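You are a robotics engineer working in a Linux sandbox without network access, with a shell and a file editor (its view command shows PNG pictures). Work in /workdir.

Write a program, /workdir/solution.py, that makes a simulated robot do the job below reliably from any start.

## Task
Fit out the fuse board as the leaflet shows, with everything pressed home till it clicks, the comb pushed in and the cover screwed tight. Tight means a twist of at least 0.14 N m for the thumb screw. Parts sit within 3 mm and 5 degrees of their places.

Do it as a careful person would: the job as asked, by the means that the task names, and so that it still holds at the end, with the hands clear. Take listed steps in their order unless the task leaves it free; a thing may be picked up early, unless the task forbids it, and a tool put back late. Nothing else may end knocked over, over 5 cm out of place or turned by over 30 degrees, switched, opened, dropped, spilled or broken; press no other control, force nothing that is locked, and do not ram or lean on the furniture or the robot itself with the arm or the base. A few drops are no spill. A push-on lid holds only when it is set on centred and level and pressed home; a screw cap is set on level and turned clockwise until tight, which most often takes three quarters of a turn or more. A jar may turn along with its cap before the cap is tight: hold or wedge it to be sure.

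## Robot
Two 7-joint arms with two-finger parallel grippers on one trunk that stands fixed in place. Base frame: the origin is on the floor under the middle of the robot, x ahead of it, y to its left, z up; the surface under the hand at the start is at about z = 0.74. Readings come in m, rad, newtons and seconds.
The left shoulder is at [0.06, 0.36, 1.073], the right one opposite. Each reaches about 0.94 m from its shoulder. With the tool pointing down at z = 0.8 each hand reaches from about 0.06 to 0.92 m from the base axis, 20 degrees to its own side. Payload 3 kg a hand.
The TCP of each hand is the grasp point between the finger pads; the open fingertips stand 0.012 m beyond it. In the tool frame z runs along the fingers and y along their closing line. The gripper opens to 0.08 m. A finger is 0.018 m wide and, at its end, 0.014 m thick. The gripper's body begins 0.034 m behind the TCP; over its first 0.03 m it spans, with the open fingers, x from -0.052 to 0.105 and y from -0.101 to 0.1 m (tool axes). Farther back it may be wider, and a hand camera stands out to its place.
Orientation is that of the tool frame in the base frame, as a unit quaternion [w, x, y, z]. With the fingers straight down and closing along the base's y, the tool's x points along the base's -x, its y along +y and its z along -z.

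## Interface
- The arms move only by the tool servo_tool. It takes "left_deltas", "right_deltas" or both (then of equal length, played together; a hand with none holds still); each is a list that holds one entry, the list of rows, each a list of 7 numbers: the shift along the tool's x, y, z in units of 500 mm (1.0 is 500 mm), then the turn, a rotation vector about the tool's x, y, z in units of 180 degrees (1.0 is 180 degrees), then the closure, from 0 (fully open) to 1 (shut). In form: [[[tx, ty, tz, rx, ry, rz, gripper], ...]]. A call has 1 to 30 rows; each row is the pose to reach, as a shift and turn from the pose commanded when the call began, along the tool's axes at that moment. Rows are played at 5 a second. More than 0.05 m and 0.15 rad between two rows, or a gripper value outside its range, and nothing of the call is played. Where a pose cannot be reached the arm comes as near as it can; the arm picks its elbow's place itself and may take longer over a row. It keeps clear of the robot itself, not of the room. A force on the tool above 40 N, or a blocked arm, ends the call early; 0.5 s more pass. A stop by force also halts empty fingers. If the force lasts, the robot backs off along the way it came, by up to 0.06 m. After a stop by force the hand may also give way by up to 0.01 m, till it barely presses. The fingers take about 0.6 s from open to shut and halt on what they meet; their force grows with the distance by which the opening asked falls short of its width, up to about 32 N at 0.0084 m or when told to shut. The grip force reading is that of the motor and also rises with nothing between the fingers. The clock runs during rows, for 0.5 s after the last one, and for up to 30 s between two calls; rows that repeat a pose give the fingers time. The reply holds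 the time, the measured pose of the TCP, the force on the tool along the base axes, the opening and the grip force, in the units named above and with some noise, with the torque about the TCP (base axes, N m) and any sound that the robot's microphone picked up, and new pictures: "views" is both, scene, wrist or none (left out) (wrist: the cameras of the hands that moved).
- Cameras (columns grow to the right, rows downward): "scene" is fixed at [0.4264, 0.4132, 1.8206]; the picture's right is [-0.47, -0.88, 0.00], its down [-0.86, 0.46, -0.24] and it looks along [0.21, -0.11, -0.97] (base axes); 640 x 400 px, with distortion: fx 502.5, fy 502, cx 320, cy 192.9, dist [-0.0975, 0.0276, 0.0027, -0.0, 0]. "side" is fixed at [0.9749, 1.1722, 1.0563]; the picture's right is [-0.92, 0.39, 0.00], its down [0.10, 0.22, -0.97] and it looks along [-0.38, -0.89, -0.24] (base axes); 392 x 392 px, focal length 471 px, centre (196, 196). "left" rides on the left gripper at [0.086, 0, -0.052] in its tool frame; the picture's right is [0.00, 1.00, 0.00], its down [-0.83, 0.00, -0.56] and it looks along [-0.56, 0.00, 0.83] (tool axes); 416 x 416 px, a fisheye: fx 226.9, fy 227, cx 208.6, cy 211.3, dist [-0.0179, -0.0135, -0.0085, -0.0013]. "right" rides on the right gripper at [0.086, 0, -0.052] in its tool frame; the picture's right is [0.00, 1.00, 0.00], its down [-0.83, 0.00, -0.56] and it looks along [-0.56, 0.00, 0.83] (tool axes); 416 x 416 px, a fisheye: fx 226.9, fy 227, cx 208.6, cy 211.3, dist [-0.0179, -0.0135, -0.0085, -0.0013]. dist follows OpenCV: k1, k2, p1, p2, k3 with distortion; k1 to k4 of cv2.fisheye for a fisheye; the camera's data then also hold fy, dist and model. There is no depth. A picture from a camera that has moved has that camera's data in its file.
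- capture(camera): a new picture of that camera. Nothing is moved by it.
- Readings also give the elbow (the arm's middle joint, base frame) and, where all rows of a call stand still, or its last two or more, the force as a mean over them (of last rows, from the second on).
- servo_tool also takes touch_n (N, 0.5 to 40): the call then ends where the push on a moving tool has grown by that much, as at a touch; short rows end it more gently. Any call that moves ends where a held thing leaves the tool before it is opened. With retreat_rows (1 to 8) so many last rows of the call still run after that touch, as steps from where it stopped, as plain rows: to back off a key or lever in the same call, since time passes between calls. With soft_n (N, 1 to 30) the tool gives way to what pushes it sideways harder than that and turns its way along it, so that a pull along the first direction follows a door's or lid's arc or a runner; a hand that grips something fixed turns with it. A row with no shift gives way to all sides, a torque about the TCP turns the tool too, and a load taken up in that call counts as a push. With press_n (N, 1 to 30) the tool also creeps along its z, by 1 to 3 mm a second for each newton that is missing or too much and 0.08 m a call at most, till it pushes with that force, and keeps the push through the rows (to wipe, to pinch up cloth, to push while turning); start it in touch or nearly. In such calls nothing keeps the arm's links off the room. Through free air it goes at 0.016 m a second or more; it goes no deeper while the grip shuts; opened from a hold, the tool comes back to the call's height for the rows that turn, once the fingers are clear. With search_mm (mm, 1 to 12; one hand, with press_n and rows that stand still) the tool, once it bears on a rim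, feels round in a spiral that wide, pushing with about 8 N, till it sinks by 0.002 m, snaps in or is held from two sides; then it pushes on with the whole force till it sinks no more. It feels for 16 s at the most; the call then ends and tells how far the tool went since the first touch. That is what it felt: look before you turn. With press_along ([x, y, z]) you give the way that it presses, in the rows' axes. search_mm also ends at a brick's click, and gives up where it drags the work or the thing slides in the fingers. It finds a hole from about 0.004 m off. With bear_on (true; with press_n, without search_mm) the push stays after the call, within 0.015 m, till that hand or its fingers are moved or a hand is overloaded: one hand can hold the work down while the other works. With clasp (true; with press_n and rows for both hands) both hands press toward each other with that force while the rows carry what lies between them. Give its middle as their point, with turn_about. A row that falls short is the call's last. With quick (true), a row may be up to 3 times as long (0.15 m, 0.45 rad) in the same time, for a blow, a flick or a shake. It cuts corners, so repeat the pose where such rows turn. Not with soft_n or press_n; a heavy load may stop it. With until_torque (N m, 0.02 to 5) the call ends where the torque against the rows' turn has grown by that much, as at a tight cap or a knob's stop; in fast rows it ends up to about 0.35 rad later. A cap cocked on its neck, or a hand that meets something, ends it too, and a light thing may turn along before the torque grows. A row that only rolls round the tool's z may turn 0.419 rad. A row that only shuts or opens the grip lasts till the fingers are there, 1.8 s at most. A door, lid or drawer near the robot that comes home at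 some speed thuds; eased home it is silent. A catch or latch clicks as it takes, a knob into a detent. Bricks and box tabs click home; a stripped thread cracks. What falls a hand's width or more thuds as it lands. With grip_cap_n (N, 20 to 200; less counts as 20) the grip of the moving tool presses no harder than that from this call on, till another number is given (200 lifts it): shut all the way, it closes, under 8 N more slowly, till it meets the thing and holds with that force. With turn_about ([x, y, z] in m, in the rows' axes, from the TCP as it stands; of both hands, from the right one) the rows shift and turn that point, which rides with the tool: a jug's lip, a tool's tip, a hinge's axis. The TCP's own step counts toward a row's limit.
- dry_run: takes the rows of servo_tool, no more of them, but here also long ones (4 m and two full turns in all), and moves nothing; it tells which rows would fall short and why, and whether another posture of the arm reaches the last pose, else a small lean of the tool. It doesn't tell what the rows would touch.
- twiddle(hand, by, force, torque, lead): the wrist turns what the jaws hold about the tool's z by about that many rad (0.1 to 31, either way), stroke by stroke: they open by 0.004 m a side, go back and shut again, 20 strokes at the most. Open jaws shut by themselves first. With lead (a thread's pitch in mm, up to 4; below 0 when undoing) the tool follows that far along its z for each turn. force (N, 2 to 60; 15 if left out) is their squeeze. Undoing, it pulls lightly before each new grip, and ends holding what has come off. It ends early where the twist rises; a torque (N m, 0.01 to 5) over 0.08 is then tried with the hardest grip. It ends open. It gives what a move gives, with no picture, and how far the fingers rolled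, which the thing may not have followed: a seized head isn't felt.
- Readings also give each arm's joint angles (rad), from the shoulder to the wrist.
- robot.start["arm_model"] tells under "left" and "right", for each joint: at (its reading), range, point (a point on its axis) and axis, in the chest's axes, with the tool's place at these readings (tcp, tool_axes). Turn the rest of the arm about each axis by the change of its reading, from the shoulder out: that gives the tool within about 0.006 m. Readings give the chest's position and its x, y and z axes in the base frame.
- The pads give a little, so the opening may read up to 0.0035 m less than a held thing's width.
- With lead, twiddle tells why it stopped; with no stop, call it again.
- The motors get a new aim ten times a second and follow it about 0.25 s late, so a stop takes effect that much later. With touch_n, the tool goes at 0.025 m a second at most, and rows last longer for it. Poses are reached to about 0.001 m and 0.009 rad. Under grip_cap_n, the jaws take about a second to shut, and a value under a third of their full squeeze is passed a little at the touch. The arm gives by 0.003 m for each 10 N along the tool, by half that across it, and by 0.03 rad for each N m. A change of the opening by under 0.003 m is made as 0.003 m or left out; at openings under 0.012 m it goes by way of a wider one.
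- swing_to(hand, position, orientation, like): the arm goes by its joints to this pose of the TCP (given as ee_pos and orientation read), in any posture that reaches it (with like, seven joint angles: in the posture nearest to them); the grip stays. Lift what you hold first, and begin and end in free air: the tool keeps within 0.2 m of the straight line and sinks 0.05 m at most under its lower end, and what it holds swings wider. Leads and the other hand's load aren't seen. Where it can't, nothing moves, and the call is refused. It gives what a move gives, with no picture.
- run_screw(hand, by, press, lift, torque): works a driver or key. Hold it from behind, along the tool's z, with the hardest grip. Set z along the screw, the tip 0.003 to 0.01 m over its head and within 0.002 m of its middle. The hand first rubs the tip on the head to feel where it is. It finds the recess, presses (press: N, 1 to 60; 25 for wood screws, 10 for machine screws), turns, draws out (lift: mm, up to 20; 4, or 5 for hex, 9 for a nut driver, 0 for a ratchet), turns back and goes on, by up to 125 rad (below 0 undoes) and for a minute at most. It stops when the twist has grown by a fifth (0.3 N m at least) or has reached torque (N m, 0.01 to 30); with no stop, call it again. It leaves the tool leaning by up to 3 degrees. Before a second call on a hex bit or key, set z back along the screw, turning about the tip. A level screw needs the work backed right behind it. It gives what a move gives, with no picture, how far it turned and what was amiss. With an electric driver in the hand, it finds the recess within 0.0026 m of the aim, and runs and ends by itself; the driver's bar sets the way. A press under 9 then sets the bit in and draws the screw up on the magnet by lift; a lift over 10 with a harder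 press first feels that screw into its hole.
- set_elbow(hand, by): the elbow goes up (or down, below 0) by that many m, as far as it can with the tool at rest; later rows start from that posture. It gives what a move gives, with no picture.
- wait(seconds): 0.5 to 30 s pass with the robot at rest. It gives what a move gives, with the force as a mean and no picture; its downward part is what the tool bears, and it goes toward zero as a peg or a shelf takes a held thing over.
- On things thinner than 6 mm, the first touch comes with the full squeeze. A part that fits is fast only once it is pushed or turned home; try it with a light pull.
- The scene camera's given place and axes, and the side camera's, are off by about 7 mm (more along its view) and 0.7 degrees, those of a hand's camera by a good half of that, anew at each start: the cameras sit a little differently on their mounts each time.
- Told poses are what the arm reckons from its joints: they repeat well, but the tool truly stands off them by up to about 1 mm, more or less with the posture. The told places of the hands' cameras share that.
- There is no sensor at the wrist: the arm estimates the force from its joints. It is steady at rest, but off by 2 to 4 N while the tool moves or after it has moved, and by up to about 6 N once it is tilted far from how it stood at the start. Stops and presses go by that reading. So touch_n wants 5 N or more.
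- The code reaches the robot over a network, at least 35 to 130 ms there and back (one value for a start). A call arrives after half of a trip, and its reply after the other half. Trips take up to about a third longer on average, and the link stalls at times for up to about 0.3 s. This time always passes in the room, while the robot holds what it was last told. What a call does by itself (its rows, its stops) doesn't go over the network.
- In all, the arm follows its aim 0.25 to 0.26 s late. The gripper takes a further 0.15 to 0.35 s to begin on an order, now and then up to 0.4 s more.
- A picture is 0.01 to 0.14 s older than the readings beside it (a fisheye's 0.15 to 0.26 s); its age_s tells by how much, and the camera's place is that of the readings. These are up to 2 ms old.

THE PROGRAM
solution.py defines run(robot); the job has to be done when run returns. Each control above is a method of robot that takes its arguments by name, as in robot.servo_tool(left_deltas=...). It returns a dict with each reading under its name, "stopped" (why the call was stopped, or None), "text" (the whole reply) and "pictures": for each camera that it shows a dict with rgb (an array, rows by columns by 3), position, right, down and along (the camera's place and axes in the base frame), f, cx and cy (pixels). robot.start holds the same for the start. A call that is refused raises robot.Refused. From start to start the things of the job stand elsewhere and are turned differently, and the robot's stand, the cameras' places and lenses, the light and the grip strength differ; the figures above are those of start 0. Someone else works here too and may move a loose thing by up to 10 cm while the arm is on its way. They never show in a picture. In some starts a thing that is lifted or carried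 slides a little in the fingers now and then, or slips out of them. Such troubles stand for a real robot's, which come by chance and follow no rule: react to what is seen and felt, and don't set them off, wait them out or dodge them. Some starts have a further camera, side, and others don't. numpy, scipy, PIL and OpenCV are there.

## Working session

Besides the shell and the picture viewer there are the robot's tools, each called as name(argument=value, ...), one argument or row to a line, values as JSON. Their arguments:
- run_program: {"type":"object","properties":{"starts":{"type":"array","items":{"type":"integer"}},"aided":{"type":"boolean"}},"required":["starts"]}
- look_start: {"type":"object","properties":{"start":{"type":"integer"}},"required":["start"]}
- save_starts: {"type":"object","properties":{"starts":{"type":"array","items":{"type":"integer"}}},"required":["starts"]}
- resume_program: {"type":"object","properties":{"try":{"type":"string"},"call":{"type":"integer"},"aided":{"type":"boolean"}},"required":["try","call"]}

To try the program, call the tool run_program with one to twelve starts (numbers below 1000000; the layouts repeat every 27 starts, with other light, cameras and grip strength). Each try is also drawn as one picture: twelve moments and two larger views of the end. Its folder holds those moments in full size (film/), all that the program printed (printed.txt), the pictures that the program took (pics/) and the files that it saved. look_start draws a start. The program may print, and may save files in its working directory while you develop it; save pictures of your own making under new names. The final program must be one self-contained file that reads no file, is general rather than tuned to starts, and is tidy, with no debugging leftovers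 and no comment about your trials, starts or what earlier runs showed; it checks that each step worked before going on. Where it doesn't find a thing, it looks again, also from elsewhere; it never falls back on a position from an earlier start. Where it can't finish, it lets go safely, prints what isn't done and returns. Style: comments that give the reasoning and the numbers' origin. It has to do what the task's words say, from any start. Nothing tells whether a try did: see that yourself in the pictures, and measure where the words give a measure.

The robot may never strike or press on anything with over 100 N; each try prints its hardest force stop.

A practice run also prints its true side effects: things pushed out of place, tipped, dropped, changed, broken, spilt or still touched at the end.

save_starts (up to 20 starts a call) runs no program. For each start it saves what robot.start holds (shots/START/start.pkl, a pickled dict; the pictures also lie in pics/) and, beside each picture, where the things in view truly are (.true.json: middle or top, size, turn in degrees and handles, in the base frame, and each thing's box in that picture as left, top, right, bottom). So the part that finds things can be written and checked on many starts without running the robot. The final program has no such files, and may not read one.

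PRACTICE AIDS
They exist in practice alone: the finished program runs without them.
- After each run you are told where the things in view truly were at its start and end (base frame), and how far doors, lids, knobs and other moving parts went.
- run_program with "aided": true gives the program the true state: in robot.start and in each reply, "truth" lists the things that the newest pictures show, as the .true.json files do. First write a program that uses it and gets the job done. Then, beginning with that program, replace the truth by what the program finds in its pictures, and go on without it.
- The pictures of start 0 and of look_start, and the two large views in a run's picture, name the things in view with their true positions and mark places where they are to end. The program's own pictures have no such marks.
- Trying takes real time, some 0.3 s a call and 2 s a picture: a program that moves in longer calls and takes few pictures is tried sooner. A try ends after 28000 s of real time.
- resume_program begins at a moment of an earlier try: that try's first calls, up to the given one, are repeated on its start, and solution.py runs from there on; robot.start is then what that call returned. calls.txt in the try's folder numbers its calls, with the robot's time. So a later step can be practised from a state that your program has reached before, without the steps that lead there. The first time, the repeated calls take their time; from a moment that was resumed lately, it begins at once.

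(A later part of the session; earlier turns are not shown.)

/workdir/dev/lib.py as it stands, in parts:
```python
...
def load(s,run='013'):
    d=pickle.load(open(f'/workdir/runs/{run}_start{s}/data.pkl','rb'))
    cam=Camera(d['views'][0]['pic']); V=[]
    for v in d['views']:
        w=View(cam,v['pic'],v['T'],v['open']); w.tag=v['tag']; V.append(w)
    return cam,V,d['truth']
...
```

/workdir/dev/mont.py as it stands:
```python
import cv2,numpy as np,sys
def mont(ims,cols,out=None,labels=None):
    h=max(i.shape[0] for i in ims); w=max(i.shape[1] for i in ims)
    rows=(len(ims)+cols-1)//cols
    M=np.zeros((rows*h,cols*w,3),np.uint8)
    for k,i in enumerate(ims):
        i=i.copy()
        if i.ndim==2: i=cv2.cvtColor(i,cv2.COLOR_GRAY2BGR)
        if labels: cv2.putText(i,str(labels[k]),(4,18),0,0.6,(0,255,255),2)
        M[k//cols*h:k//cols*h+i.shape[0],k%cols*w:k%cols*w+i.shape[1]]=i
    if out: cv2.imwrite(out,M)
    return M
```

View /tmp/a.png

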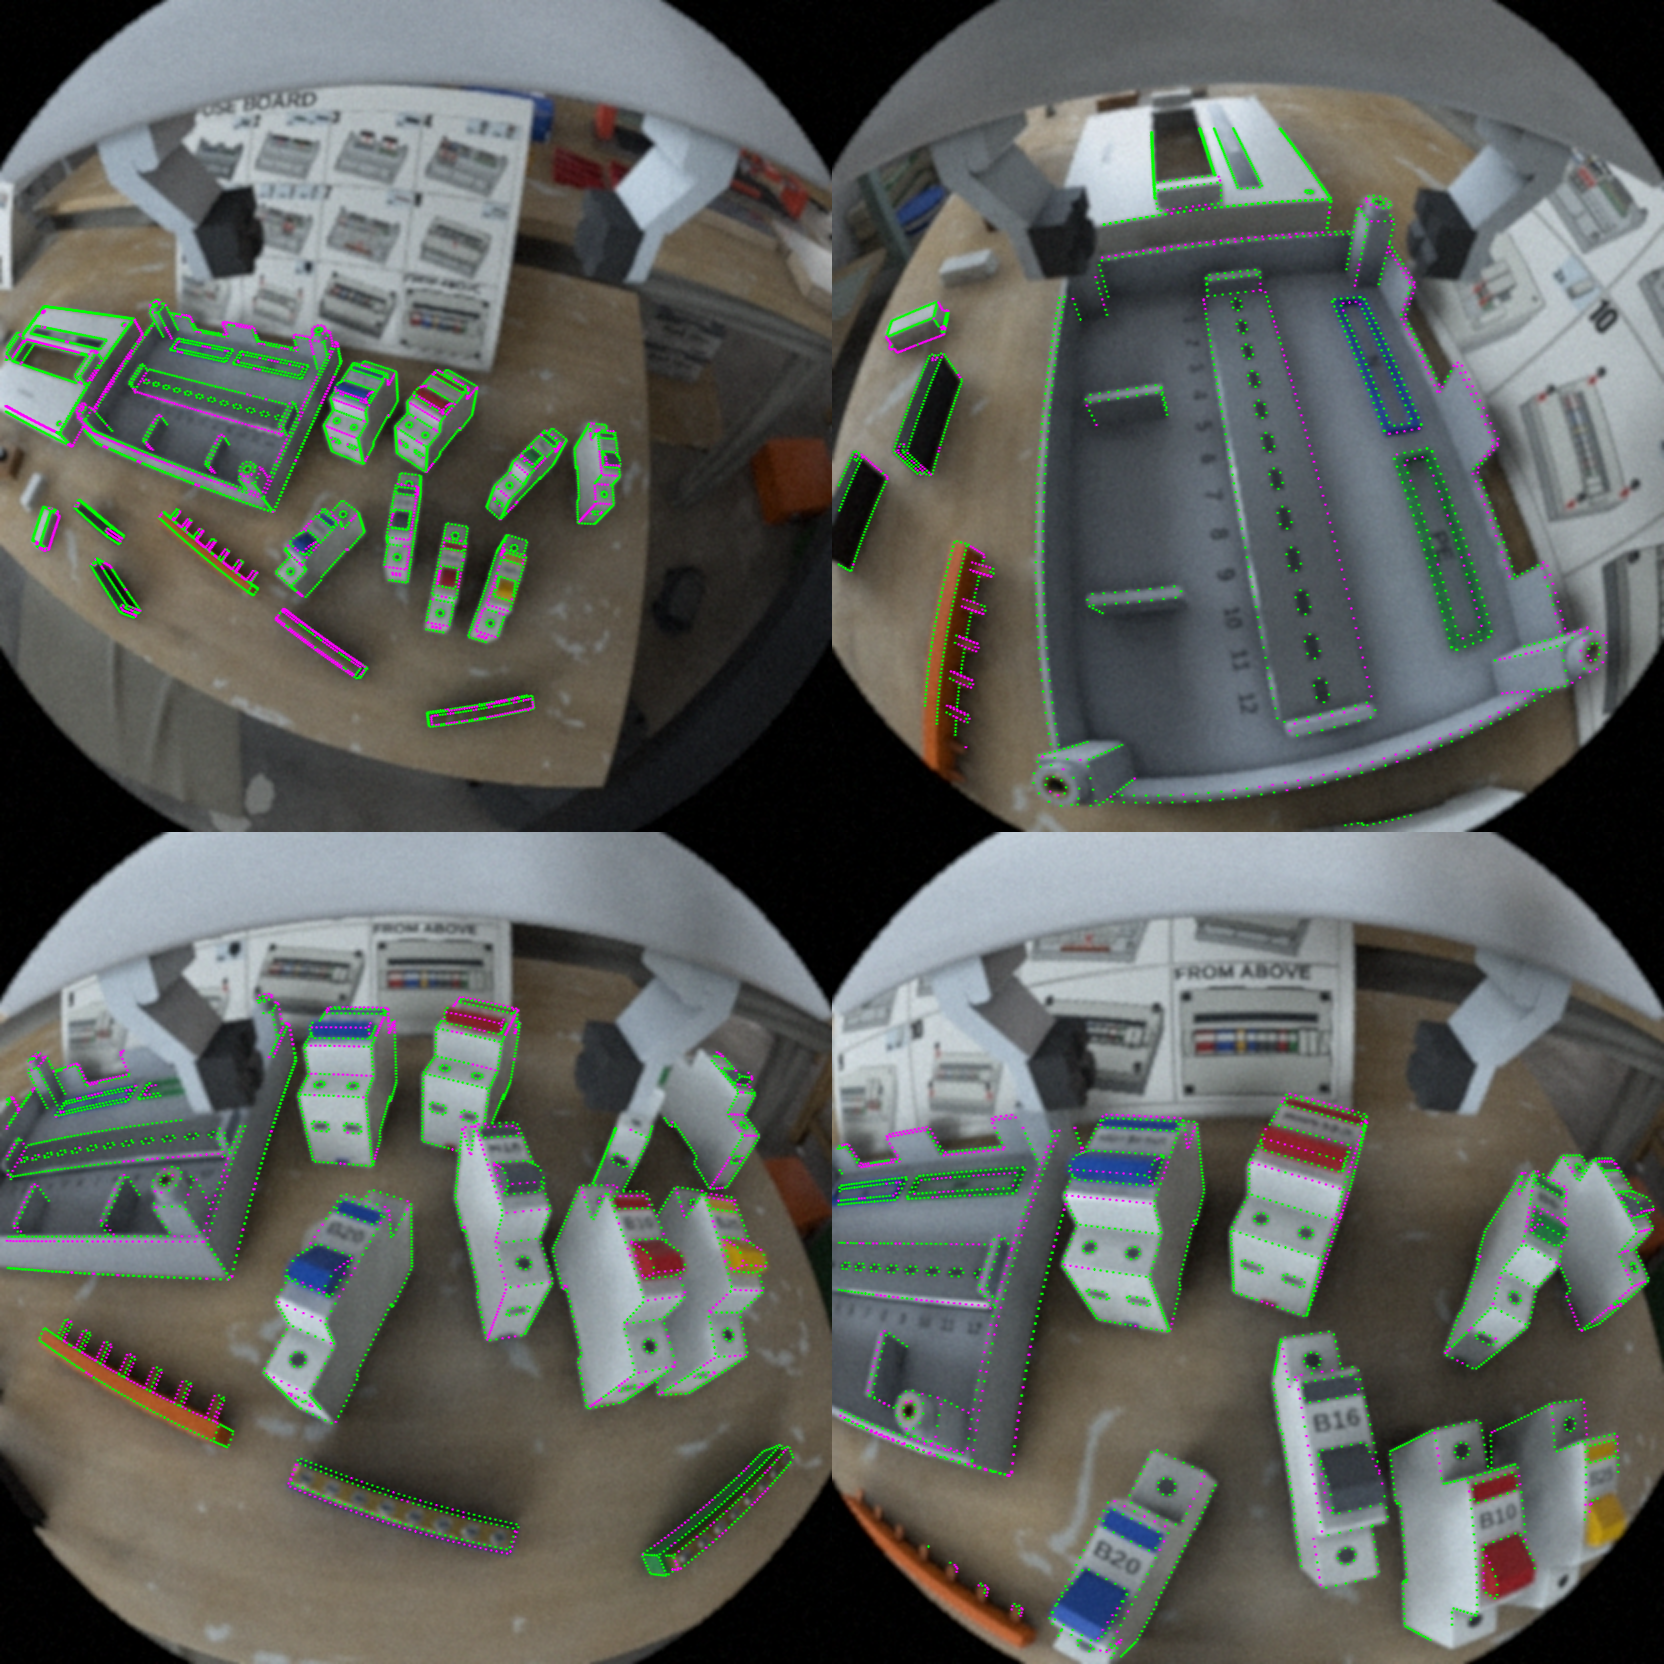

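```bash
cd /workdir; ls; ls src dev; wc -l src/*; cat src/10_geometry.py src/20_shapes.py
```

```text
dev
pics
runs
shots
solution.py
src
start0
dev:
ba0.py
base0.py
cal0.npy
cam.py
e1.py
e2.py
e3.py
e4.py
e5.py
e6.py
e7.py
f1.py
f2.py
f3.py
fitlib.py
fits.pkl
hand1.py
hand2.py
hs.py
leaf.py
leaf2.py
lib.py
mont.py
o1.py
o2.py
show.py
t1.py
tab.py

src:
10_geometry.py
20_shapes.py
30_parts.py
40_camera.py
   59 src/10_geometry.py
  129 src/20_shapes.py
  111 src/30_parts.py
  190 src/40_camera.py
  489 total
import cv2
import numpy as np
from scipy.spatial.transform import Rotation

MM = 1e-3
DEG = np.pi / 180
UP = np.array([0.0, 0.0, 1.0])


# --------------------------------------------------------------------------------------
# Poses: 4 x 4 matrices, in metres.
# --------------------------------------------------------------------------------------

def pose(position=(0, 0, 0), turn=(0, 0, 0)):
    """A pose from a position and a rotation vector or matrix."""
    T = np.eye(4)
    T[:3, :3] = turn if np.ndim(turn) == 2 else Rotation.from_rotvec(turn).as_matrix()
    T[:3, 3] = position
    return T


def shift(x=0.0, y=0.0, z=0.0):
    return pose((x, y, z))


def spin(x=0.0, y=0.0, z=0.0):
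    return pose(turn=(x, y, z))


def inverse(T):
    return pose(-T[:3, :3].T @ T[:3, 3], T[:3, :3].T)


def apply(T, points):
    return np.asarray(points) @ T[:3, :3].T + T[:3, 3]


def turn_of(T):
    return Rotation.from_matrix(T[:3, :3]).as_rotvec()


def heading(T):
    return np.arctan2(T[1, 0], T[0, 0])


def wrap(angle):
    return (angle + np.pi) % (2 * np.pi) - np.pi


def apart(A, B):
    """Distance and angle between two poses."""
    D = inverse(A) @ B
    return np.linalg.norm(D[:3, 3]), np.linalg.norm(turn_of(D))


def unit(v):
    return v / (np.linalg.norm(v, axis=-1, keepdims=True) + 1e-12)


# --------------------------------------------------------------------------------------
# Shapes: unions of painted convex solids, given in millimetres.
# --------------------------------------------------------------------------------------

# Typical RGB values of each material in ordinary light. Only their ratios are used, so a
# camera's exposure and colour cast drop out.
PAINTS = {
    "wood": (150, 122, 90), "white": (200, 200, 198), "case": (120, 123, 133),
    "steel": (88, 92, 95), "black": (38, 38, 41), "grey": (80, 83, 90),
    "blue": (35, 75, 175), "green": (40, 135, 55), "red": (175, 35, 40),
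    "yellow": (220, 165, 35), "orange": (220, 95, 22), "copper": (125, 52, 18),
    "brass": (105, 82, 35), "block": (140, 95, 55),
}
PAINT = {name: i for i, name in enumerate(PAINTS)}
LOG_RGB = np.log(np.array(list(PAINTS.values())) + 10.0)
NOTHING, HIDDEN = -1, -2


def prism(outline, axis, low, high, paint, sharp=True):
    """A convex counter-clockwise outline drawn out along an axis (0, 1 or 2).

    The outline is in the two axes that follow that axis. Without `sharp`, the outline stands
    for a round one, whose lengthwise edges only count where they form the silhouette.
    """
    a = np.asarray(outline, float) * MM
    b = np.roll(a, -1, 0)
    order = np.argsort([(axis + 1) % 3, (axis + 2) % 3, axis])

    def lift(flat, level):
        return np.c_[flat, np.full(len(flat), level)][:, order]

    side = unit(np.c_[b[:, 1] - a[:, 1], a[:, 0] - b[:, 0]])
    normals = np.r_[lift(side, 0), [-np.eye(3)[axis], np.eye(3)[axis]]]
    offsets = np.r_[(side * a).sum(1), -low * MM, high * MM]
    starts = np.r_[lift(a, low * MM), lift(a, high * MM), lift(a, low * MM)]
    ends = np.r_[lift(b, low * MM), lift(b, high * MM), lift(a, high * MM)]
    if not sharp:
        starts, ends = starts[:-len(a)], ends[:-len(a)]
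    return normals, offsets, starts, ends, PAINT[paint]


def block(xs, ys, zs, paint):
    (x0, x1), (y0, y1) = sorted(xs), sorted(ys)
    return prism([(x0, y0), (x1, y0), (x1, y1), (x0, y1)], 2, zs[0], zs[1], paint)


def disc(x, y, radius, zs, paint, sides=12):
    turns = (np.arange(sides) + 0.5) * 2 * np.pi / sides
    outline = (x, y) + radius / np.cos(np.pi / sides) * np.c_[np.cos(turns), np.sin(turns)]
    return prism(outline, 2, zs[0], zs[1], paint, sharp=False)


def span(middle, width):
    return middle - width / 2, middle + width / 2


def inlay(level):
    """Heights of a thin solid that only repaints the face at this level."""
    return level - 0.5, level + 0.01


class Shape:
    """Convex solids with points along the edges of their union. Later solids repaint."""

    def __init__(self, solids, step=3.0):
        self.normals = np.concatenate([s[0] for s in solids])
        self.offsets = np.concatenate([s[1] for s in solids])
        self.first = np.cumsum([0] + [len(s[1]) for s in solids[:-1]])
        self.paints = np.array([s[4] for s in solids])
        starts = np.concatenate([s[2] for s in solids])
        ends = np.concatenate([s[3] for s in solids])
        self.corners = starts
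        self.low, self.high = starts.min(0), starts.max(0)
        self.middle = (self.low + self.high) / 2
        self.radius = np.linalg.norm(self.high - self.middle)

        lengths = np.linalg.norm(ends - starts, axis=1)
        counts = np.where(lengths < 0.8 * MM, 0, np.maximum(1, lengths // (step * MM))).astype(int)
        edge = np.repeat(np.arange(len(counts)), counts)
        share = np.concatenate([(np.arange(n) + 0.5) / n for n in counts if n])
        points = starts[edge] + (ends - starts)[edge] * share[:, None]
        along = unit(ends - starts)[edge]
        # A true edge has air beside it, and either a crease or a change of paint.
        u = unit(np.cross(along, (0.31, 0.57, 0.76)))
        v = np.cross(along, u)
        ring = np.array([self.paint_at(points + 0.15 * MM * (np.cos(t) * u + np.sin(t) * v))
                         for t in np.arange(12) * np.pi / 6])
        air = (ring == NOTHING).sum(0)
        mixed = ring.max(0) != np.where(ring == NOTHING, 99, ring).min(0)
        keep = np.flatnonzero((air > 0) & ((abs(air - 6) > 1) | mixed))
        self.sampling = edge[keep], share[keep]
        self.points, self.along = points[keep], along[keep]

    def paint_at(self, points, margin=0.0):
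        """The paint at each point (in the shape's frame), NOTHING in the air."""
        outside = points @ self.normals.T - self.offsets
        inside = np.maximum.reduceat(outside, self.first, axis=1) <= margin
        last = inside.shape[1] - 1 - inside[:, ::-1].argmax(1)
        return np.where(inside.any(1), self.paints[last], NOTHING)

    def cast(self, origin, rays):
        """Depth and paint of the first solid that each ray meets (in the shape's frame)."""
        slope = (rays @ self.normals.T).astype(np.float32)
        slope[slope == 0] = 1e-12
        reach = (self.offsets - origin @ self.normals.T).astype(np.float32) / slope
        enter = np.maximum.reduceat(np.where(slope < 0, reach, -np.inf), self.first, axis=1)
        leave = np.minimum.reduceat(np.where(slope > 0, reach, np.inf), self.first, axis=1)
        enter[(enter > leave) | (enter < 0)] = np.inf
        depth = enter.min(1)
        return depth, np.where(np.isfinite(depth), self.paints[enter.argmin(1)], NOTHING)


def cast(things, origin, rays):
    """Depth, paint and index of the nearest of several (shape, pose) along each ray."""
    depth = np.full(len(rays), np.inf)
    paint = np.full(len(rays), NOTHING)
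    owner = np.full(len(rays), -1)
    for i, (shape, T) in enumerate(things):
        start, local = apply(inverse(T), origin), rays @ T[:3, :3]
        to_middle = shape.middle - start
        near = np.flatnonzero(to_middle @ to_middle - (local @ to_middle) ** 2 < shape.radius ** 2)
        if len(near):
            d, p = shape.cast(start, local[near])
            wins = d < depth[near]
            near = near[wins]
            depth[near], paint[near], owner[near] = d[wins], p[wins], i
    return depth, paint, owner
```

```bash
cd /workdir; cat src/30_parts.py src/40_camera.py
```

```text
# --------------------------------------------------------------------------------------
# The kit. Sizes are in millimetres and come from fitting these solids to close pictures.
# Each part's origin is the middle of its foot. The box has x along its rail, y to its back.
# --------------------------------------------------------------------------------------

PITCH = 17.8  # of the ways on the rail
CORNERS = [(-118, -83), (118, 83), (118, -83), (-118, 83)]  # screw posts, crosswise
SIDES = (-1, 1)


def way(number):
    return (number - 6.5) * PITCH


def box_shape():
    solids = [block((-130, 130), (-95, 95), (0, 4), "case"),
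              block((-130, 130), (-95, -92), (0, 33.5), "case"),
              block((-130, 130), (92, 95), (0, 8.5), "case"),
              block((-22.3, 22.3), (92, 95), (0, 33.5), "case"),
              block((-107.4, 107.4), (-17.7, 17.7), (1, 11.3), "steel")]
    for side, colour in zip(SIDES, ("blue", "green")):
        solids += [block((side * 130, side * 127), (-95, 95), (0, 33.5), "case"),
                   block((side * 77.7, side * 130), (92, 95), (0, 33.5), "case"),
                   block((side * 107.4, side * 112), (-15, 15), (0.1, 23.2), "case")]
        for end in SIDES:
            x = side * 52
            solids += [block(span(x, 92.8), (66 + end * 10.1, 66 + end * 6), (1, 7), colour),
                       block((x + end * 46.4, x + end * 42.5), span(66, 20.2), (1, 7), colour)]
    for x, y in CORNERS:
        solids += [block(span(x, 16.4), span(y, 16.4), (0.1, 54), "case"),
                   disc(x, y, 7.1, (1, 62), "case"), disc(x, y, 3.2, inlay(62), "brass", 8)]
    solids += [block(span(way(k), 9.8), span(0, 4.7), inlay(11.3), "black") for k in range(1, 13)]
    solids += [block(span(x, 4.2), (-78, -43.3), (1, 25.4), "case") for x in (-35.7, 53.4)]
    return Shape(solids, 4)


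def breaker_shape(colour, ways):
    width = ways * PITCH - 0.35
    toggle = [(-14.6, 67.4), (0.8, 67.4), (-9.9, 75.3), (-16.7, 75.3)]
    solids = [block(span(0, width), (-41, 41), (5.5, 49.3), "white"),
              block(span(0, width), (-22.4, 22.4), (49.3, 67.4), "white"),
              prism(toggle, 0, *span(0, width - 4.5), colour),
              block(span(0, width - 2.3), (14.3, 20.2), inlay(67.4), colour)]
    for end in SIDES:
        solids.append(block(span(0, width), (end * 17.9, end * 41), (0, 5.5), "white"))
        for x in (np.arange(ways) - (ways - 1) / 2) * PITCH:
            solids += [disc(x, end * 32, 2.7, inlay(49.3), "grey", 8),
                       block(span(x, 9), (end * 40.5, end * 41.01), (24.6, 31.2), "grey")]
    return Shape(solids, 2.5)


def bar_shape(colour):
    return Shape([block(span(0, 85), span(0, 12), (0, 15), colour),
                  block(span(0, 80.3), span(0, 8.2), (1, 22.5), "brass")], 2)


def plate_shape():
    return Shape([block(span(0, 55), span(0, 5), (0, 25.5), "black")]
                 + [block(span(0, 64), (s * 1.85, s * 5.5), (0, 25.5), "black") for s in SIDES], 2)


def comb_shape():
    return Shape([block(span(0, 123.5), (-10.1, -2.4), (0, 16), "orange")]
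                 + [block(span(k * PITCH, 3.6), (-9, 9.5), (6.7, 9.3), "copper") for k in range(-3, 4)], 2)


def plug_shape():
    return Shape([block(span(0, 17.1), span(0, 44.5), (0, 17), "white"),
                  block(span(0, 17.1), span(0, 51.6), (5, 7), "white")], 1.5)


def cover_shape():
    solids = []
    for s in SIDES:
        solids += [block((-130, 130), (s * 22.6, s * 95), (28, 31), "white"),
                   block((s * 107.2, s * 130), (-95, 95), (28, 31), "white"),
                   block((s * 127, s * 130), (-95, 95), (0, 31), "white"),
                   block((-130, 130), (s * 92, s * 95), (0, 31), "white"),
                   block((s * 113, s * 124.7), (-21, 21), (31, 47), "white")]
    solids += [disc(x, y, 2.6, inlay(31), "black", 8) for x, y in CORNERS]
    return Shape(solids + [block(span(0, 213.6), (35.3, 52.5), inlay(31), "black")], 4)


def screw_shape():
    return Shape([disc(0, 0, 2, (0, 21), "steel", 8), disc(0, 0, 9.8, (20, 31.2), "black", 16)], 1.5)


def rack_shape():
    return Shape([block(span(0, 164), span(0, 44), (0, 20.6), "block")])


def leaflet_shape():
    """A board of 424 x 300 mm that leans back by 28 degrees, with the room for its prop."""
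    back, top = 300 * np.sin(28 * DEG), 300 * np.cos(28 * DEG)
    return Shape([prism([(0, 0), (4, 0), (back + 4, top), (back, top + 2)], 0, -212, 212, "white")], 8)


def hand_shape(opening):
    """The gripper in its tool frame: the task's figures, and the other camera's view of it."""
    half = opening / MM / 2
    solids = [block((-32, 32), (-103, 103), (-126, -34), "white"),
              block((-53, -30), (-18, 18), (-86, -40), "black"),
              block((30, 70), (-18, 18), (-96, -60), "black"),
              disc(0, 0, 48, (-260, -100), "white")]
    for side in SIDES:
        finger = [(half, -36), (half + 26.5, -36), (half + 26.5, -20), (half + 14.5, 12), (half, 12)]
        outline = [(side * y, z) for y, z in finger][::side]
        solids.append(prism(outline, 0, -9.5, 9.5, "black"))
    return Shape(solids, 4)


# --------------------------------------------------------------------------------------
# The hand camera.
# --------------------------------------------------------------------------------------

class Camera:
    """The fisheye lens, and what is learnt about the camera's seat and its colour cast."""

    def __init__(self, picture):
        self.focal = np.array([picture["f"], picture["fy"]])
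        self.centre = np.array([picture["cx"], picture["cy"]])
        self.size = picture["rgb"].shape[0]
        # The lens law as a table; it is only trusted out to 62 degrees from the axis.
        self.angles = np.linspace(0, 62 * DEG, 400)
        self.radii = self.angles * (1 + sum(k * self.angles ** (2 * i + 2)
                                            for i, k in enumerate(picture["dist"])))
        self.error = np.eye(4)
        self.gain = np.ones(3, np.float32)
        self.masks = {}

    def pixels(self, points):
        """Pixels of points in the camera's frame; far outside the picture for unseen ones."""
        sideways = np.hypot(points[..., 0], points[..., 1]) + 1e-12
        radius = np.interp(np.arctan2(sideways, points[..., 2]), self.angles, self.radii, right=9)
        return self.centre + self.focal * points[..., :2] * (radius / sideways)[..., None]

    def rays(self, pixels):
        flat = (pixels - self.centre) / self.focal
        radius = np.hypot(flat[..., :1], flat[..., 1:]) + 1e-12
        angle = np.interp(radius, self.radii, self.angles)
        return np.concatenate([flat / radius * np.sin(angle), np.cos(angle)], -1)


class View:
    """One picture of the hand camera."""

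    def __init__(self, camera, picture, tool, opening):
        self.camera, self.tool, self.opening = camera, tool, opening
        self.rgb = np.asarray(picture["rgb"], np.float32)
        u, _, v = np.linalg.svd(np.transpose([picture["right"], picture["down"], picture["along"]]))
        self.told = pose(picture["position"], u @ v)
        self.reach = None

    @property
    def pose(self):
        return self.told @ self.camera.error

    def sight(self):
        """How far each pixel sees before it meets the hand; 0 outside the lens's circle."""
        camera = self.camera
        key = round(self.opening / MM), camera.error.round(4).tobytes()
        if key not in camera.masks:
            grid = np.dstack(np.meshgrid(*[np.arange(0, camera.size, 2) + 0.5] * 2)).reshape(-1, 2)
            hand = hand_shape(self.opening), inverse(self.pose) @ self.tool
            depth = cast([hand], np.zeros(3), camera.rays(grid))[0]
            depth[np.linalg.norm(grid - camera.centre, axis=1) > 0.535 * camera.size] = 0
            depth = depth.reshape(camera.size // 2, -1).astype(np.float32).repeat(2, 0).repeat(2, 1)
            camera.masks[key] = np.pad(cv2.erode(depth, np.ones((5, 5)))[3:-3, 3:-3], 3)
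        return camera.masks[key]

    def find(self, points):
        """Pixels and distances of points in the camera's frame, and which ones are in sight."""
        pixels = self.camera.pixels(points)
        whole = np.clip(pixels + 0.5, 0, self.camera.size - 1).astype(int)
        distance = np.linalg.norm(points, axis=-1)
        return pixels, distance, self.sight()[whole[..., 1], whole[..., 0]] > distance


def sample(image, pixels):
    flat = pixels.reshape(len(pixels), -1, 2).astype(np.float32)
    return cv2.remap(image, flat, None, cv2.INTER_LINEAR).reshape(*pixels.shape[:-1], -1)


# --------------------------------------------------------------------------------------
# Fitting a shape's edges to pictures.
# --------------------------------------------------------------------------------------

class Edges:
    """The edge points of a shape that one picture should show, with their expected contrast."""

    def __init__(self, view, shape, T, others):
        self.view = view
        to_camera = inverse(view.pose)
        points = apply(to_camera @ T, shape.points)
        pixels, distance, seen = view.find(points)
        step = shape.along @ (to_camera @ T)[:3, :3].T * distance[:, None] * 1e-3
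        along = view.camera.pixels(points + step) - pixels
        # Edges that point at the camera have no usable direction in the picture.
        keep = np.flatnonzero(seen & (np.linalg.norm(along, axis=1) > 0.3e-3 * view.camera.focal[0]))
        along = unit(along[keep])
        across = along[:, ::-1] * (1, -1)
        rays = view.camera.rays(pixels[keep] + across * np.array([0, -0.7, 0.7])[:, None, None])
        things = [(s, to_camera @ X) for s, X in [(shape, T), *others]]
        depth, paint, _ = (a.reshape(3, -1) for a in cast(things, np.zeros(3), rays.reshape(-1, 3)))
        shown = depth[0] > distance[keep] - 0.5 * MM
        paint = np.where(paint == NOTHING, PAINT["wood"], paint)[:, shown]
        self.points = shape.points[keep[shown]]
        self.along, self.across = along[shown], across[shown]
        # Shading changes brightness by a third or so, hence only more than that is expected.
        contrast = LOG_RGB[paint[2]] - LOG_RGB[paint[1]]
        contrast -= np.clip(contrast.mean(1, keepdims=True), -0.3, 0.3)
        self.signed = np.linalg.norm(contrast, axis=1) > 0.12
        self.contrast = unit(contrast)

    def measure(self, T, reach):
        """Per point: the offset in pixels to the picture's edge, that edge's weight, and how
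        the offset changes with a shift of the point in the base frame."""
        view = self.view
        camera_pose = view.pose
        points = apply(inverse(camera_pose) @ T, self.points)
        pixels = view.camera.pixels(points)
        steps = np.arange(-reach - 1, reach + 1.01, 0.5)
        strip = (pixels[:, None, None] + steps[:, None, None] * self.across[:, None, None]
                 + np.array([-1.2, 0, 1.2])[:, None] * self.along[:, None, None])
        profile = sample(view.rgb, strip).mean(2)
        slope = (profile[:, 2:] - profile[:, :-2]) / (profile.mean(1, keepdims=True) + 10)
        response = np.where(self.signed[:, None], np.einsum("nsc,nc->ns", slope, self.contrast),
                            0.6 * np.linalg.norm(slope, axis=2))
        before, middle, after = response[:, :-2], response[:, 1:-1], response[:, 2:]
        peaks = np.where((middle >= before) & (middle > after), middle, 0)
        steps = steps[2:-2]
        best = np.arange(len(peaks)), (peaks * np.exp(-(steps / reach) ** 2)).argmax(1)
        bend = 2 * middle[best] - before[best] - after[best] + 1e-9
        offset = steps[best[1]] + 0.25 * np.clip((after[best] - before[best]) / bend, -1, 1)
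        weight = np.clip((peaks[best] - 0.02) / 0.1, 0, 1)
        moved = view.camera.pixels(points[:, None] + 1e-5 * camera_pose[:3, :3]) - pixels[:, None]
        return offset, weight, np.einsum("nkc,nc->nk", moved, self.across) / 1e-5


def twist_rows(points, gradient, frame):
    """Change of each offset with a small shift and turn of the points in the given frame."""
    gradient = gradient @ frame[:3, :3]
    return np.c_[gradient, np.cross(apply(inverse(frame), points), gradient)]


def robust(offset, weight, reach):
    """Weights for least squares: edges are good to about 0.8 px, and stray ones fade out."""
    return weight / (1 + (offset / (0.3 * reach)) ** 2) / 0.8 ** 2


# How far a pose may move in a fit (x, y, z in m, then turns in rad).
LYING = (0.02, 0.02, 1e-5, 1e-5, 1e-5, 0.3)
LOOSE = (0.02, 0.02, 0.02, 0.3, 0.3, 0.3)


def fit(shape, T, views, others=(), slack=LYING, frame=None, reaches=(4, 3, 2, 1.5, 1.5)):
    """The pose near T that lays the shape's edges on those of the pictures.

    `slack` holds in `frame`: the base's axes at the shape's middle, unless one is given.
    """
    frame = pose(apply(T, shape.middle)) if frame is None else frame
    prior = np.diag(1 / np.square(slack))
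    start, change = T, np.zeros(6)
    for round_, reach in enumerate(reaches):
        if round_ % 2 == 0:
            edges = [e for e in (Edges(v, shape, T, others) for v in views) if len(e.points)]
        normal, pull = prior.copy(), -prior @ change
        for e in edges:
            offset, weight, gradient = e.measure(T, reach)
            rows = twist_rows(apply(T, e.points), gradient, frame)
            weight = robust(offset, weight, reach)
            normal += rows.T @ (rows * weight[:, None])
            pull += rows.T @ (weight * offset)
        change += np.linalg.solve(normal, pull)
        T = frame @ pose(change[:3], change[3:]) @ inverse(frame) @ start
    return T


def calibrate(camera, shape, T, views, others=()):
    """Finds the camera's true seat together with the pose of a level thing seen from all sides."""
    # The task gives the seat's error as about 4 mm and 0.4 degrees.
    prior = np.diag(1 / np.square([0.02, 0.02, 0.01, 1e-5, 1e-5, 0.1] + [0.004] * 3 + [0.007] * 3))
    for reach in (8, 8, 6, 4, 3, 2, 2, 1.5, 1.5):
        frame = pose(T[:3, 3])
        normal = prior.copy()
        pull = -prior @ np.r_[np.zeros(6), camera.error[:3, 3], turn_of(camera.error)]
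        for view in views:
            e = Edges(view, shape, T, others)
            if len(e.points):
                offset, weight, gradient = e.measure(T, reach)
                points = apply(T, e.points)
                rows = np.c_[twist_rows(points, gradient, frame), -twist_rows(points, gradient, view.pose)]
                weight = robust(offset, weight, reach)
                normal += rows.T @ (rows * weight[:, None])
                pull += rows.T @ (weight * offset)
        change = np.linalg.solve(normal, pull)
        T = frame @ pose(change[:3], change[3:6]) @ inverse(frame) @ T
        camera.error = camera.error @ pose(change[6:9], change[9:])
    return T
```

```bash
cd /workdir; cat dev/lib.py dev/t1.py dev/hand2.py dev/e7.py
```

```text
import sys,glob,json,pickle,time
for _f in sorted(glob.glob('/workdir/src/[1-8]*.py')): exec(compile(open(_f).read(),_f,'exec'))
sys.path.insert(0,'/workdir/dev')
from mont import mont
np.set_printoptions(precision=4,suppress=True,linewidth=200)
STARTS=[0,1,2,3,4,5,8,11,13,16,17,21]
def load(s,run='013'):
    d=pickle.load(open(f'/workdir/runs/{run}_start{s}/data.pkl','rb'))
    cam=Camera(d['views'][0]['pic']); V=[]
    for v in d['views']:
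        w=View(cam,v['pic'],v['T'],v['open']); w.tag=v['tag']; V.append(w)
    return cam,V,d['truth']
def shape_of(n):
    if 'box' in n: return box_shape()
    if 'cover' in n: return cover_shape()
    if 'comb' in n: return comb_shape()
    if 'plate' in n: return plate_shape()
    if 'plug' in n: return plug_shape()
    if 'bar' in n: return bar_shape(n.split()[0])
    return breaker_shape(n.split()[0],2 if 'switch' in n else 1)
def tpose(t,z=.7402): return pose((*t['centre'][:2],z),(0,0,t['yaw']*DEG))
def draw(view,things,k=2):
    im=cv2.resize(view.rgb[...,::-1].astype(np.uint8),None,fx=k,fy=k,interpolation=cv2.INTER_CUBIC)
    for i,(s,T) in enumerate(things):
        e=Edges(view,s,T,things[:i]+things[i+1:])
        if not len(e.points): continue
        o,w,_=e.measure(T,2)
        for p,oo,ww in zip(view.camera.pixels(apply(inverse(view.pose)@T,e.points)),o,w):
            cv2.circle(im,tuple(int(x) for x in ((p+.5)*k-.5)*8),5,(0,255,0) if ww>.2 and abs(oo)<1 else (255,0,255),-1,cv2.LINE_AA,3)
    return im[::-1,::-1].copy()
exec(open('dev/lib.py').read())
out={}
for s in STARTS:
    cam,V,tr=load(s); t0=time.time()
    bx=box_shape(); B=tpose(tr[0])
    B=calibrate(cam,bx,B,[v for v in V if v.tag=='box'])
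    print(s,'box',B[:3,3]*1e3,round(heading(B)/DEG,2),tr[0]['centre'],tr[0]['yaw'],'cam',np.round(cam.error[:3,3]*1e3,2),np.round(turn_of(cam.error)*1e3,1),round(time.time()-t0,1))
    th=[(shape_of(t['name']),tpose(t,B[2,3])) for t in tr]; th[0]=(bx,B); E=[]
    for i in range(1,len(th)):
        vs=sorted(V,key=lambda v:np.linalg.norm(apply(v.pose,(0,0,.1))-th[i][1][:3,3]))[:5]
        T=fit(th[i][0],th[i][1],vs,th[:i]+th[i+1:]); D=inverse(th[i][1])@T; E.append([*D[:2,3]*1e3,heading(D)/DEG]); th[i]=(th[i][0],T)
    print('   max dev',np.abs(E).max(0).round(1),'mean',np.abs(E).mean(0).round(2),round(time.time()-t0,1))
    out[s]=(cam.error,[(t['name'],T) for t,(_,T) in zip(tr,th)])
    if s==3: mont([draw(V[i],th) for i in (4,9,21,23)],2,'/tmp/a.png')
pickle.dump(out,open('dev/fits.pkl','wb'))
np.set_printoptions(precision=4,suppress=True,linewidth=200)
def quat_mat(q): return Rotation.from_quat([q[1],q[2],q[3],q[0]]).as_matrix()
def mat_quat(R):
    q=Rotation.from_matrix(R).as_quat(); return [float(q[3]),*map(float,q[:3])]
DOWN=spin(y=np.pi)
SEEN=set()
class Hand:
    def __init__(s,robot,side):
        s.robot=robot; s.side=side; s.take(robot.start); s.cmd=s.T.copy(); s.grip=1.0 if robot.start[side+'_finger_force']>5 else float(np.clip(1-s.open/.08,0,1)); s.frame=np.eye(4)
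    def take(s,r):
        s.r=r; s.T=pose(r[s.side+'_ee_pos'],quat_mat(r[s.side+'_orientation']))
        s.f=np.array(r.get(s.side+'_mean force',r[s.side+'_force'])); s.tq=np.array(r[s.side+'_ft_torque']); s.q=np.array(r[s.side+'_joint angles']); s.open=r[s.side+'_opening']
    def log(s,tag=''):
        r=s.r; F=s.frame; M=inverse(F)@s.T
        extra=[l for l in r['text'].split('\n') if not l.startswith(('left_','right_','chest','left j','right j','clock'))]
        print(f"{tag} {s.side[0]} t{r['clock']:.1f} p",np.round(M[:3,3]*1e3,1),'err',np.round(F[:3,:3].T@(s.T[:3,3]-s.cmd[:3,3])*1e3,1),np.round(F[:3,:3].T@turn_of(s.T@inverse(s.cmd))*1e3,0),'f',np.round(F[:3,:3].T@s.f,1),'tq',np.round(F[:3,:3].T@s.tq,2),'o',s.open,r[s.side+'_finger_force'],extra or '')
    def go(s,T=None,opening=None,step=0.04,hold=0,tag='',n=None,quiet=False,**kw):
        T=s.cmd if T is None else T
        if opening is not None: s.grip=1-opening/0.08
        while True:
            D=inverse(s.cmd)@T; d=D[:3,3]; w=turn_of(D)
            m=n or max(1,int(np.ceil(max(np.linalg.norm(d)/step,np.linalg.norm(w)/0.14))))
            rows=[[*map(float,d*k/m/0.5),*map(float,w*k/m/np.pi),float(s.grip)] for k in range(1,m+1)]
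            rows+=[rows[-1]]*hold
            r=s.robot.servo_tool(**{s.side+'_deltas':[rows[:30]]},**kw); s.take(r)
            l=np.array(rows[:30][-1]); s.cmd=s.cmd@pose(l[:3]*.5,l[3:6]*np.pi)
            if not quiet or r['stopped']: s.log(tag)
            if r['stopped'] or 'press_n' in kw or 'soft_n' in kw: s.cmd=s.T.copy(); break
            if len(rows)<=30: break
        return r
    def exact(s,T,**kw):
        r=s.go(T,hold=1,quiet=True,**kw)
        for k in range(2):
            d,a=apart(s.T,T)
            if d<0.0004 and a<0.004 or d>0.003 or r['stopped']: break
            r=s.go(T@inverse(s.T)@s.cmd,hold=1,tag='  fix',quiet=True)
        s.log('exact')
        return r
    def sync(s): s.cmd=s.T.copy()
    def pic(s): return s.robot.capture(camera=s.side)
    def over(s,T,z=0.90,**kw):
        up=lambda X:pose([X[0,3],X[1,3],max(z,X[2,3])],X[:3,:3])
        r=s.go(up(s.cmd),quiet=True,step=kw.get('step',.04))
        if r['stopped']: return r
        return s.go(up(T),quiet=True,**kw)
def at(x,y,yaw): return pose((x,y,.7402),(0,0,yaw*DEG))
def tool(x,y,z,yaw): return pose((x*MM,y*MM,z*MM),(0,0,yaw*DEG))@DOWN
def truth(r,*names):
    for t in r.get('truth',[]):
        if not names or any(n in t['name'] for n in names):
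            print('    TRUE',t['name'],np.round(apply(inverse(BOX),t['centre'])*1e3,1),round(wrap(t['yaw']*DEG-heading(BOX))/DEG,1),'tilt',t['tilt'],t['foot_top_z'])
BOX=at(.6818,.2437,-140.28)
import pickle
def run(robot):
    L=Hand(robot,'left'); R=Hand(robot,'right'); data=[]
    up=lambda T,z: pose([T[0,3],T[1,3],z],T[:3,:3])
    R.go(up(R.cmd,1.1),quiet=True); R.go(pose((.35,-.45,1.1),(0,0,0))@DOWN,quiet=True)
    L.go(up(L.cmd,1.08),quiet=True)
    def shot(T,tag):
        r=L.go(T,hold=1,quiet=True,views='wrist')
        data.append(dict(tag=tag,T=L.T,q=L.q,open=L.open,pic=r['pictures']['left'],truth=r['truth']))
    for rad,az in ((.45,30),(.7,22),(.7,0),(.45,0),(.45,-30),(.45,-60),(.7,-45),(.7,-22)):
        a=az*DEG; shot(pose((.06+rad*np.cos(a),.36+rad*np.sin(a),1.08),(0,0,a))@DOWN,'high')
    tr=robot.start['truth']; b=[t for t in tr if 'box' in t['name']][0]; B=at(*b['centre'][:2],b['yaw'])
    L.go(B@tool(0,-60,340,90),quiet=True)
    for x,y,z,yaw,tx,ty in ((0,0,170,90,0,0),(0,-10,130,170,0,0),(0,-10,130,10,0,0),(0,-30,130,90,25,0),(0,-30,130,90,-25,0),(0,-60,130,90,0,25),(0,20,130,90,0,-20)):
        shot(B@tool(x,y,z,yaw)@spin(x=tx*DEG,y=ty*DEG),'box')
    L.go(B@tool(0,-60,150,90),quiet=True)
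    for x,y in ((-280,-60),(-330,-150),(-200,-150),(-80,-170),(40,-190),(170,-230),(190,-110),(300,-90),(200,-10),(300,0)):
        shot(B@tool(x,y,130,90),'low')
    pickle.dump(dict(views=data,truth=tr),open('data.pkl','wb'))
```

View /workdir/start0/pics/000_scene.png

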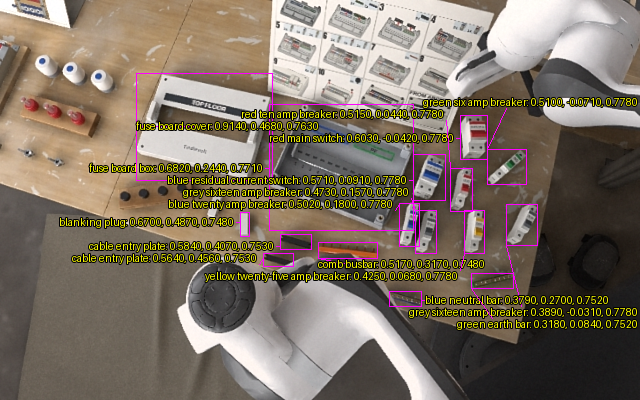

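```bash
cd /workdir; cat dev/mont.py; cat > dev/t2.py <<'E'
exec(open('dev/lib.py').read())
s=int(sys.argv[1]); cam,V,tr=load(s)
idx=[int(a) for a in sys.argv[2:]]
mont([V[i].rgb[::-1,::-1,::-1].astype(np.uint8).copy() for i in idx],4,'/tmp/a.png')
E
python dev/t2.py 0 0 1 2 3 4 5 6 7 15 17 19 21
```

```text
import cv2,numpy as np,sys
def mont(ims,cols,out=None,labels=None):
    h=max(i.shape[0] for i in ims); w=max(i.shape[1] for i in ims)
    rows=(len(ims)+cols-1)//cols
    M=np.zeros((rows*h,cols*w,3),np.uint8)
    for k,i in enumerate(ims):
        i=i.copy()
        if i.ndim==2: i=cv2.cvtColor(i,cv2.COLOR_GRAY2BGR)
        if labels: cv2.putText(i,str(labels[k]),(4,18),0,0.6,(0,255,255),2)
        M[k//cols*h:k//cols*h+i.shape[0],k%cols*w:k%cols*w+i.shape[1]]=i
    if out: cv2.imwrite(out,M)
    return M
```

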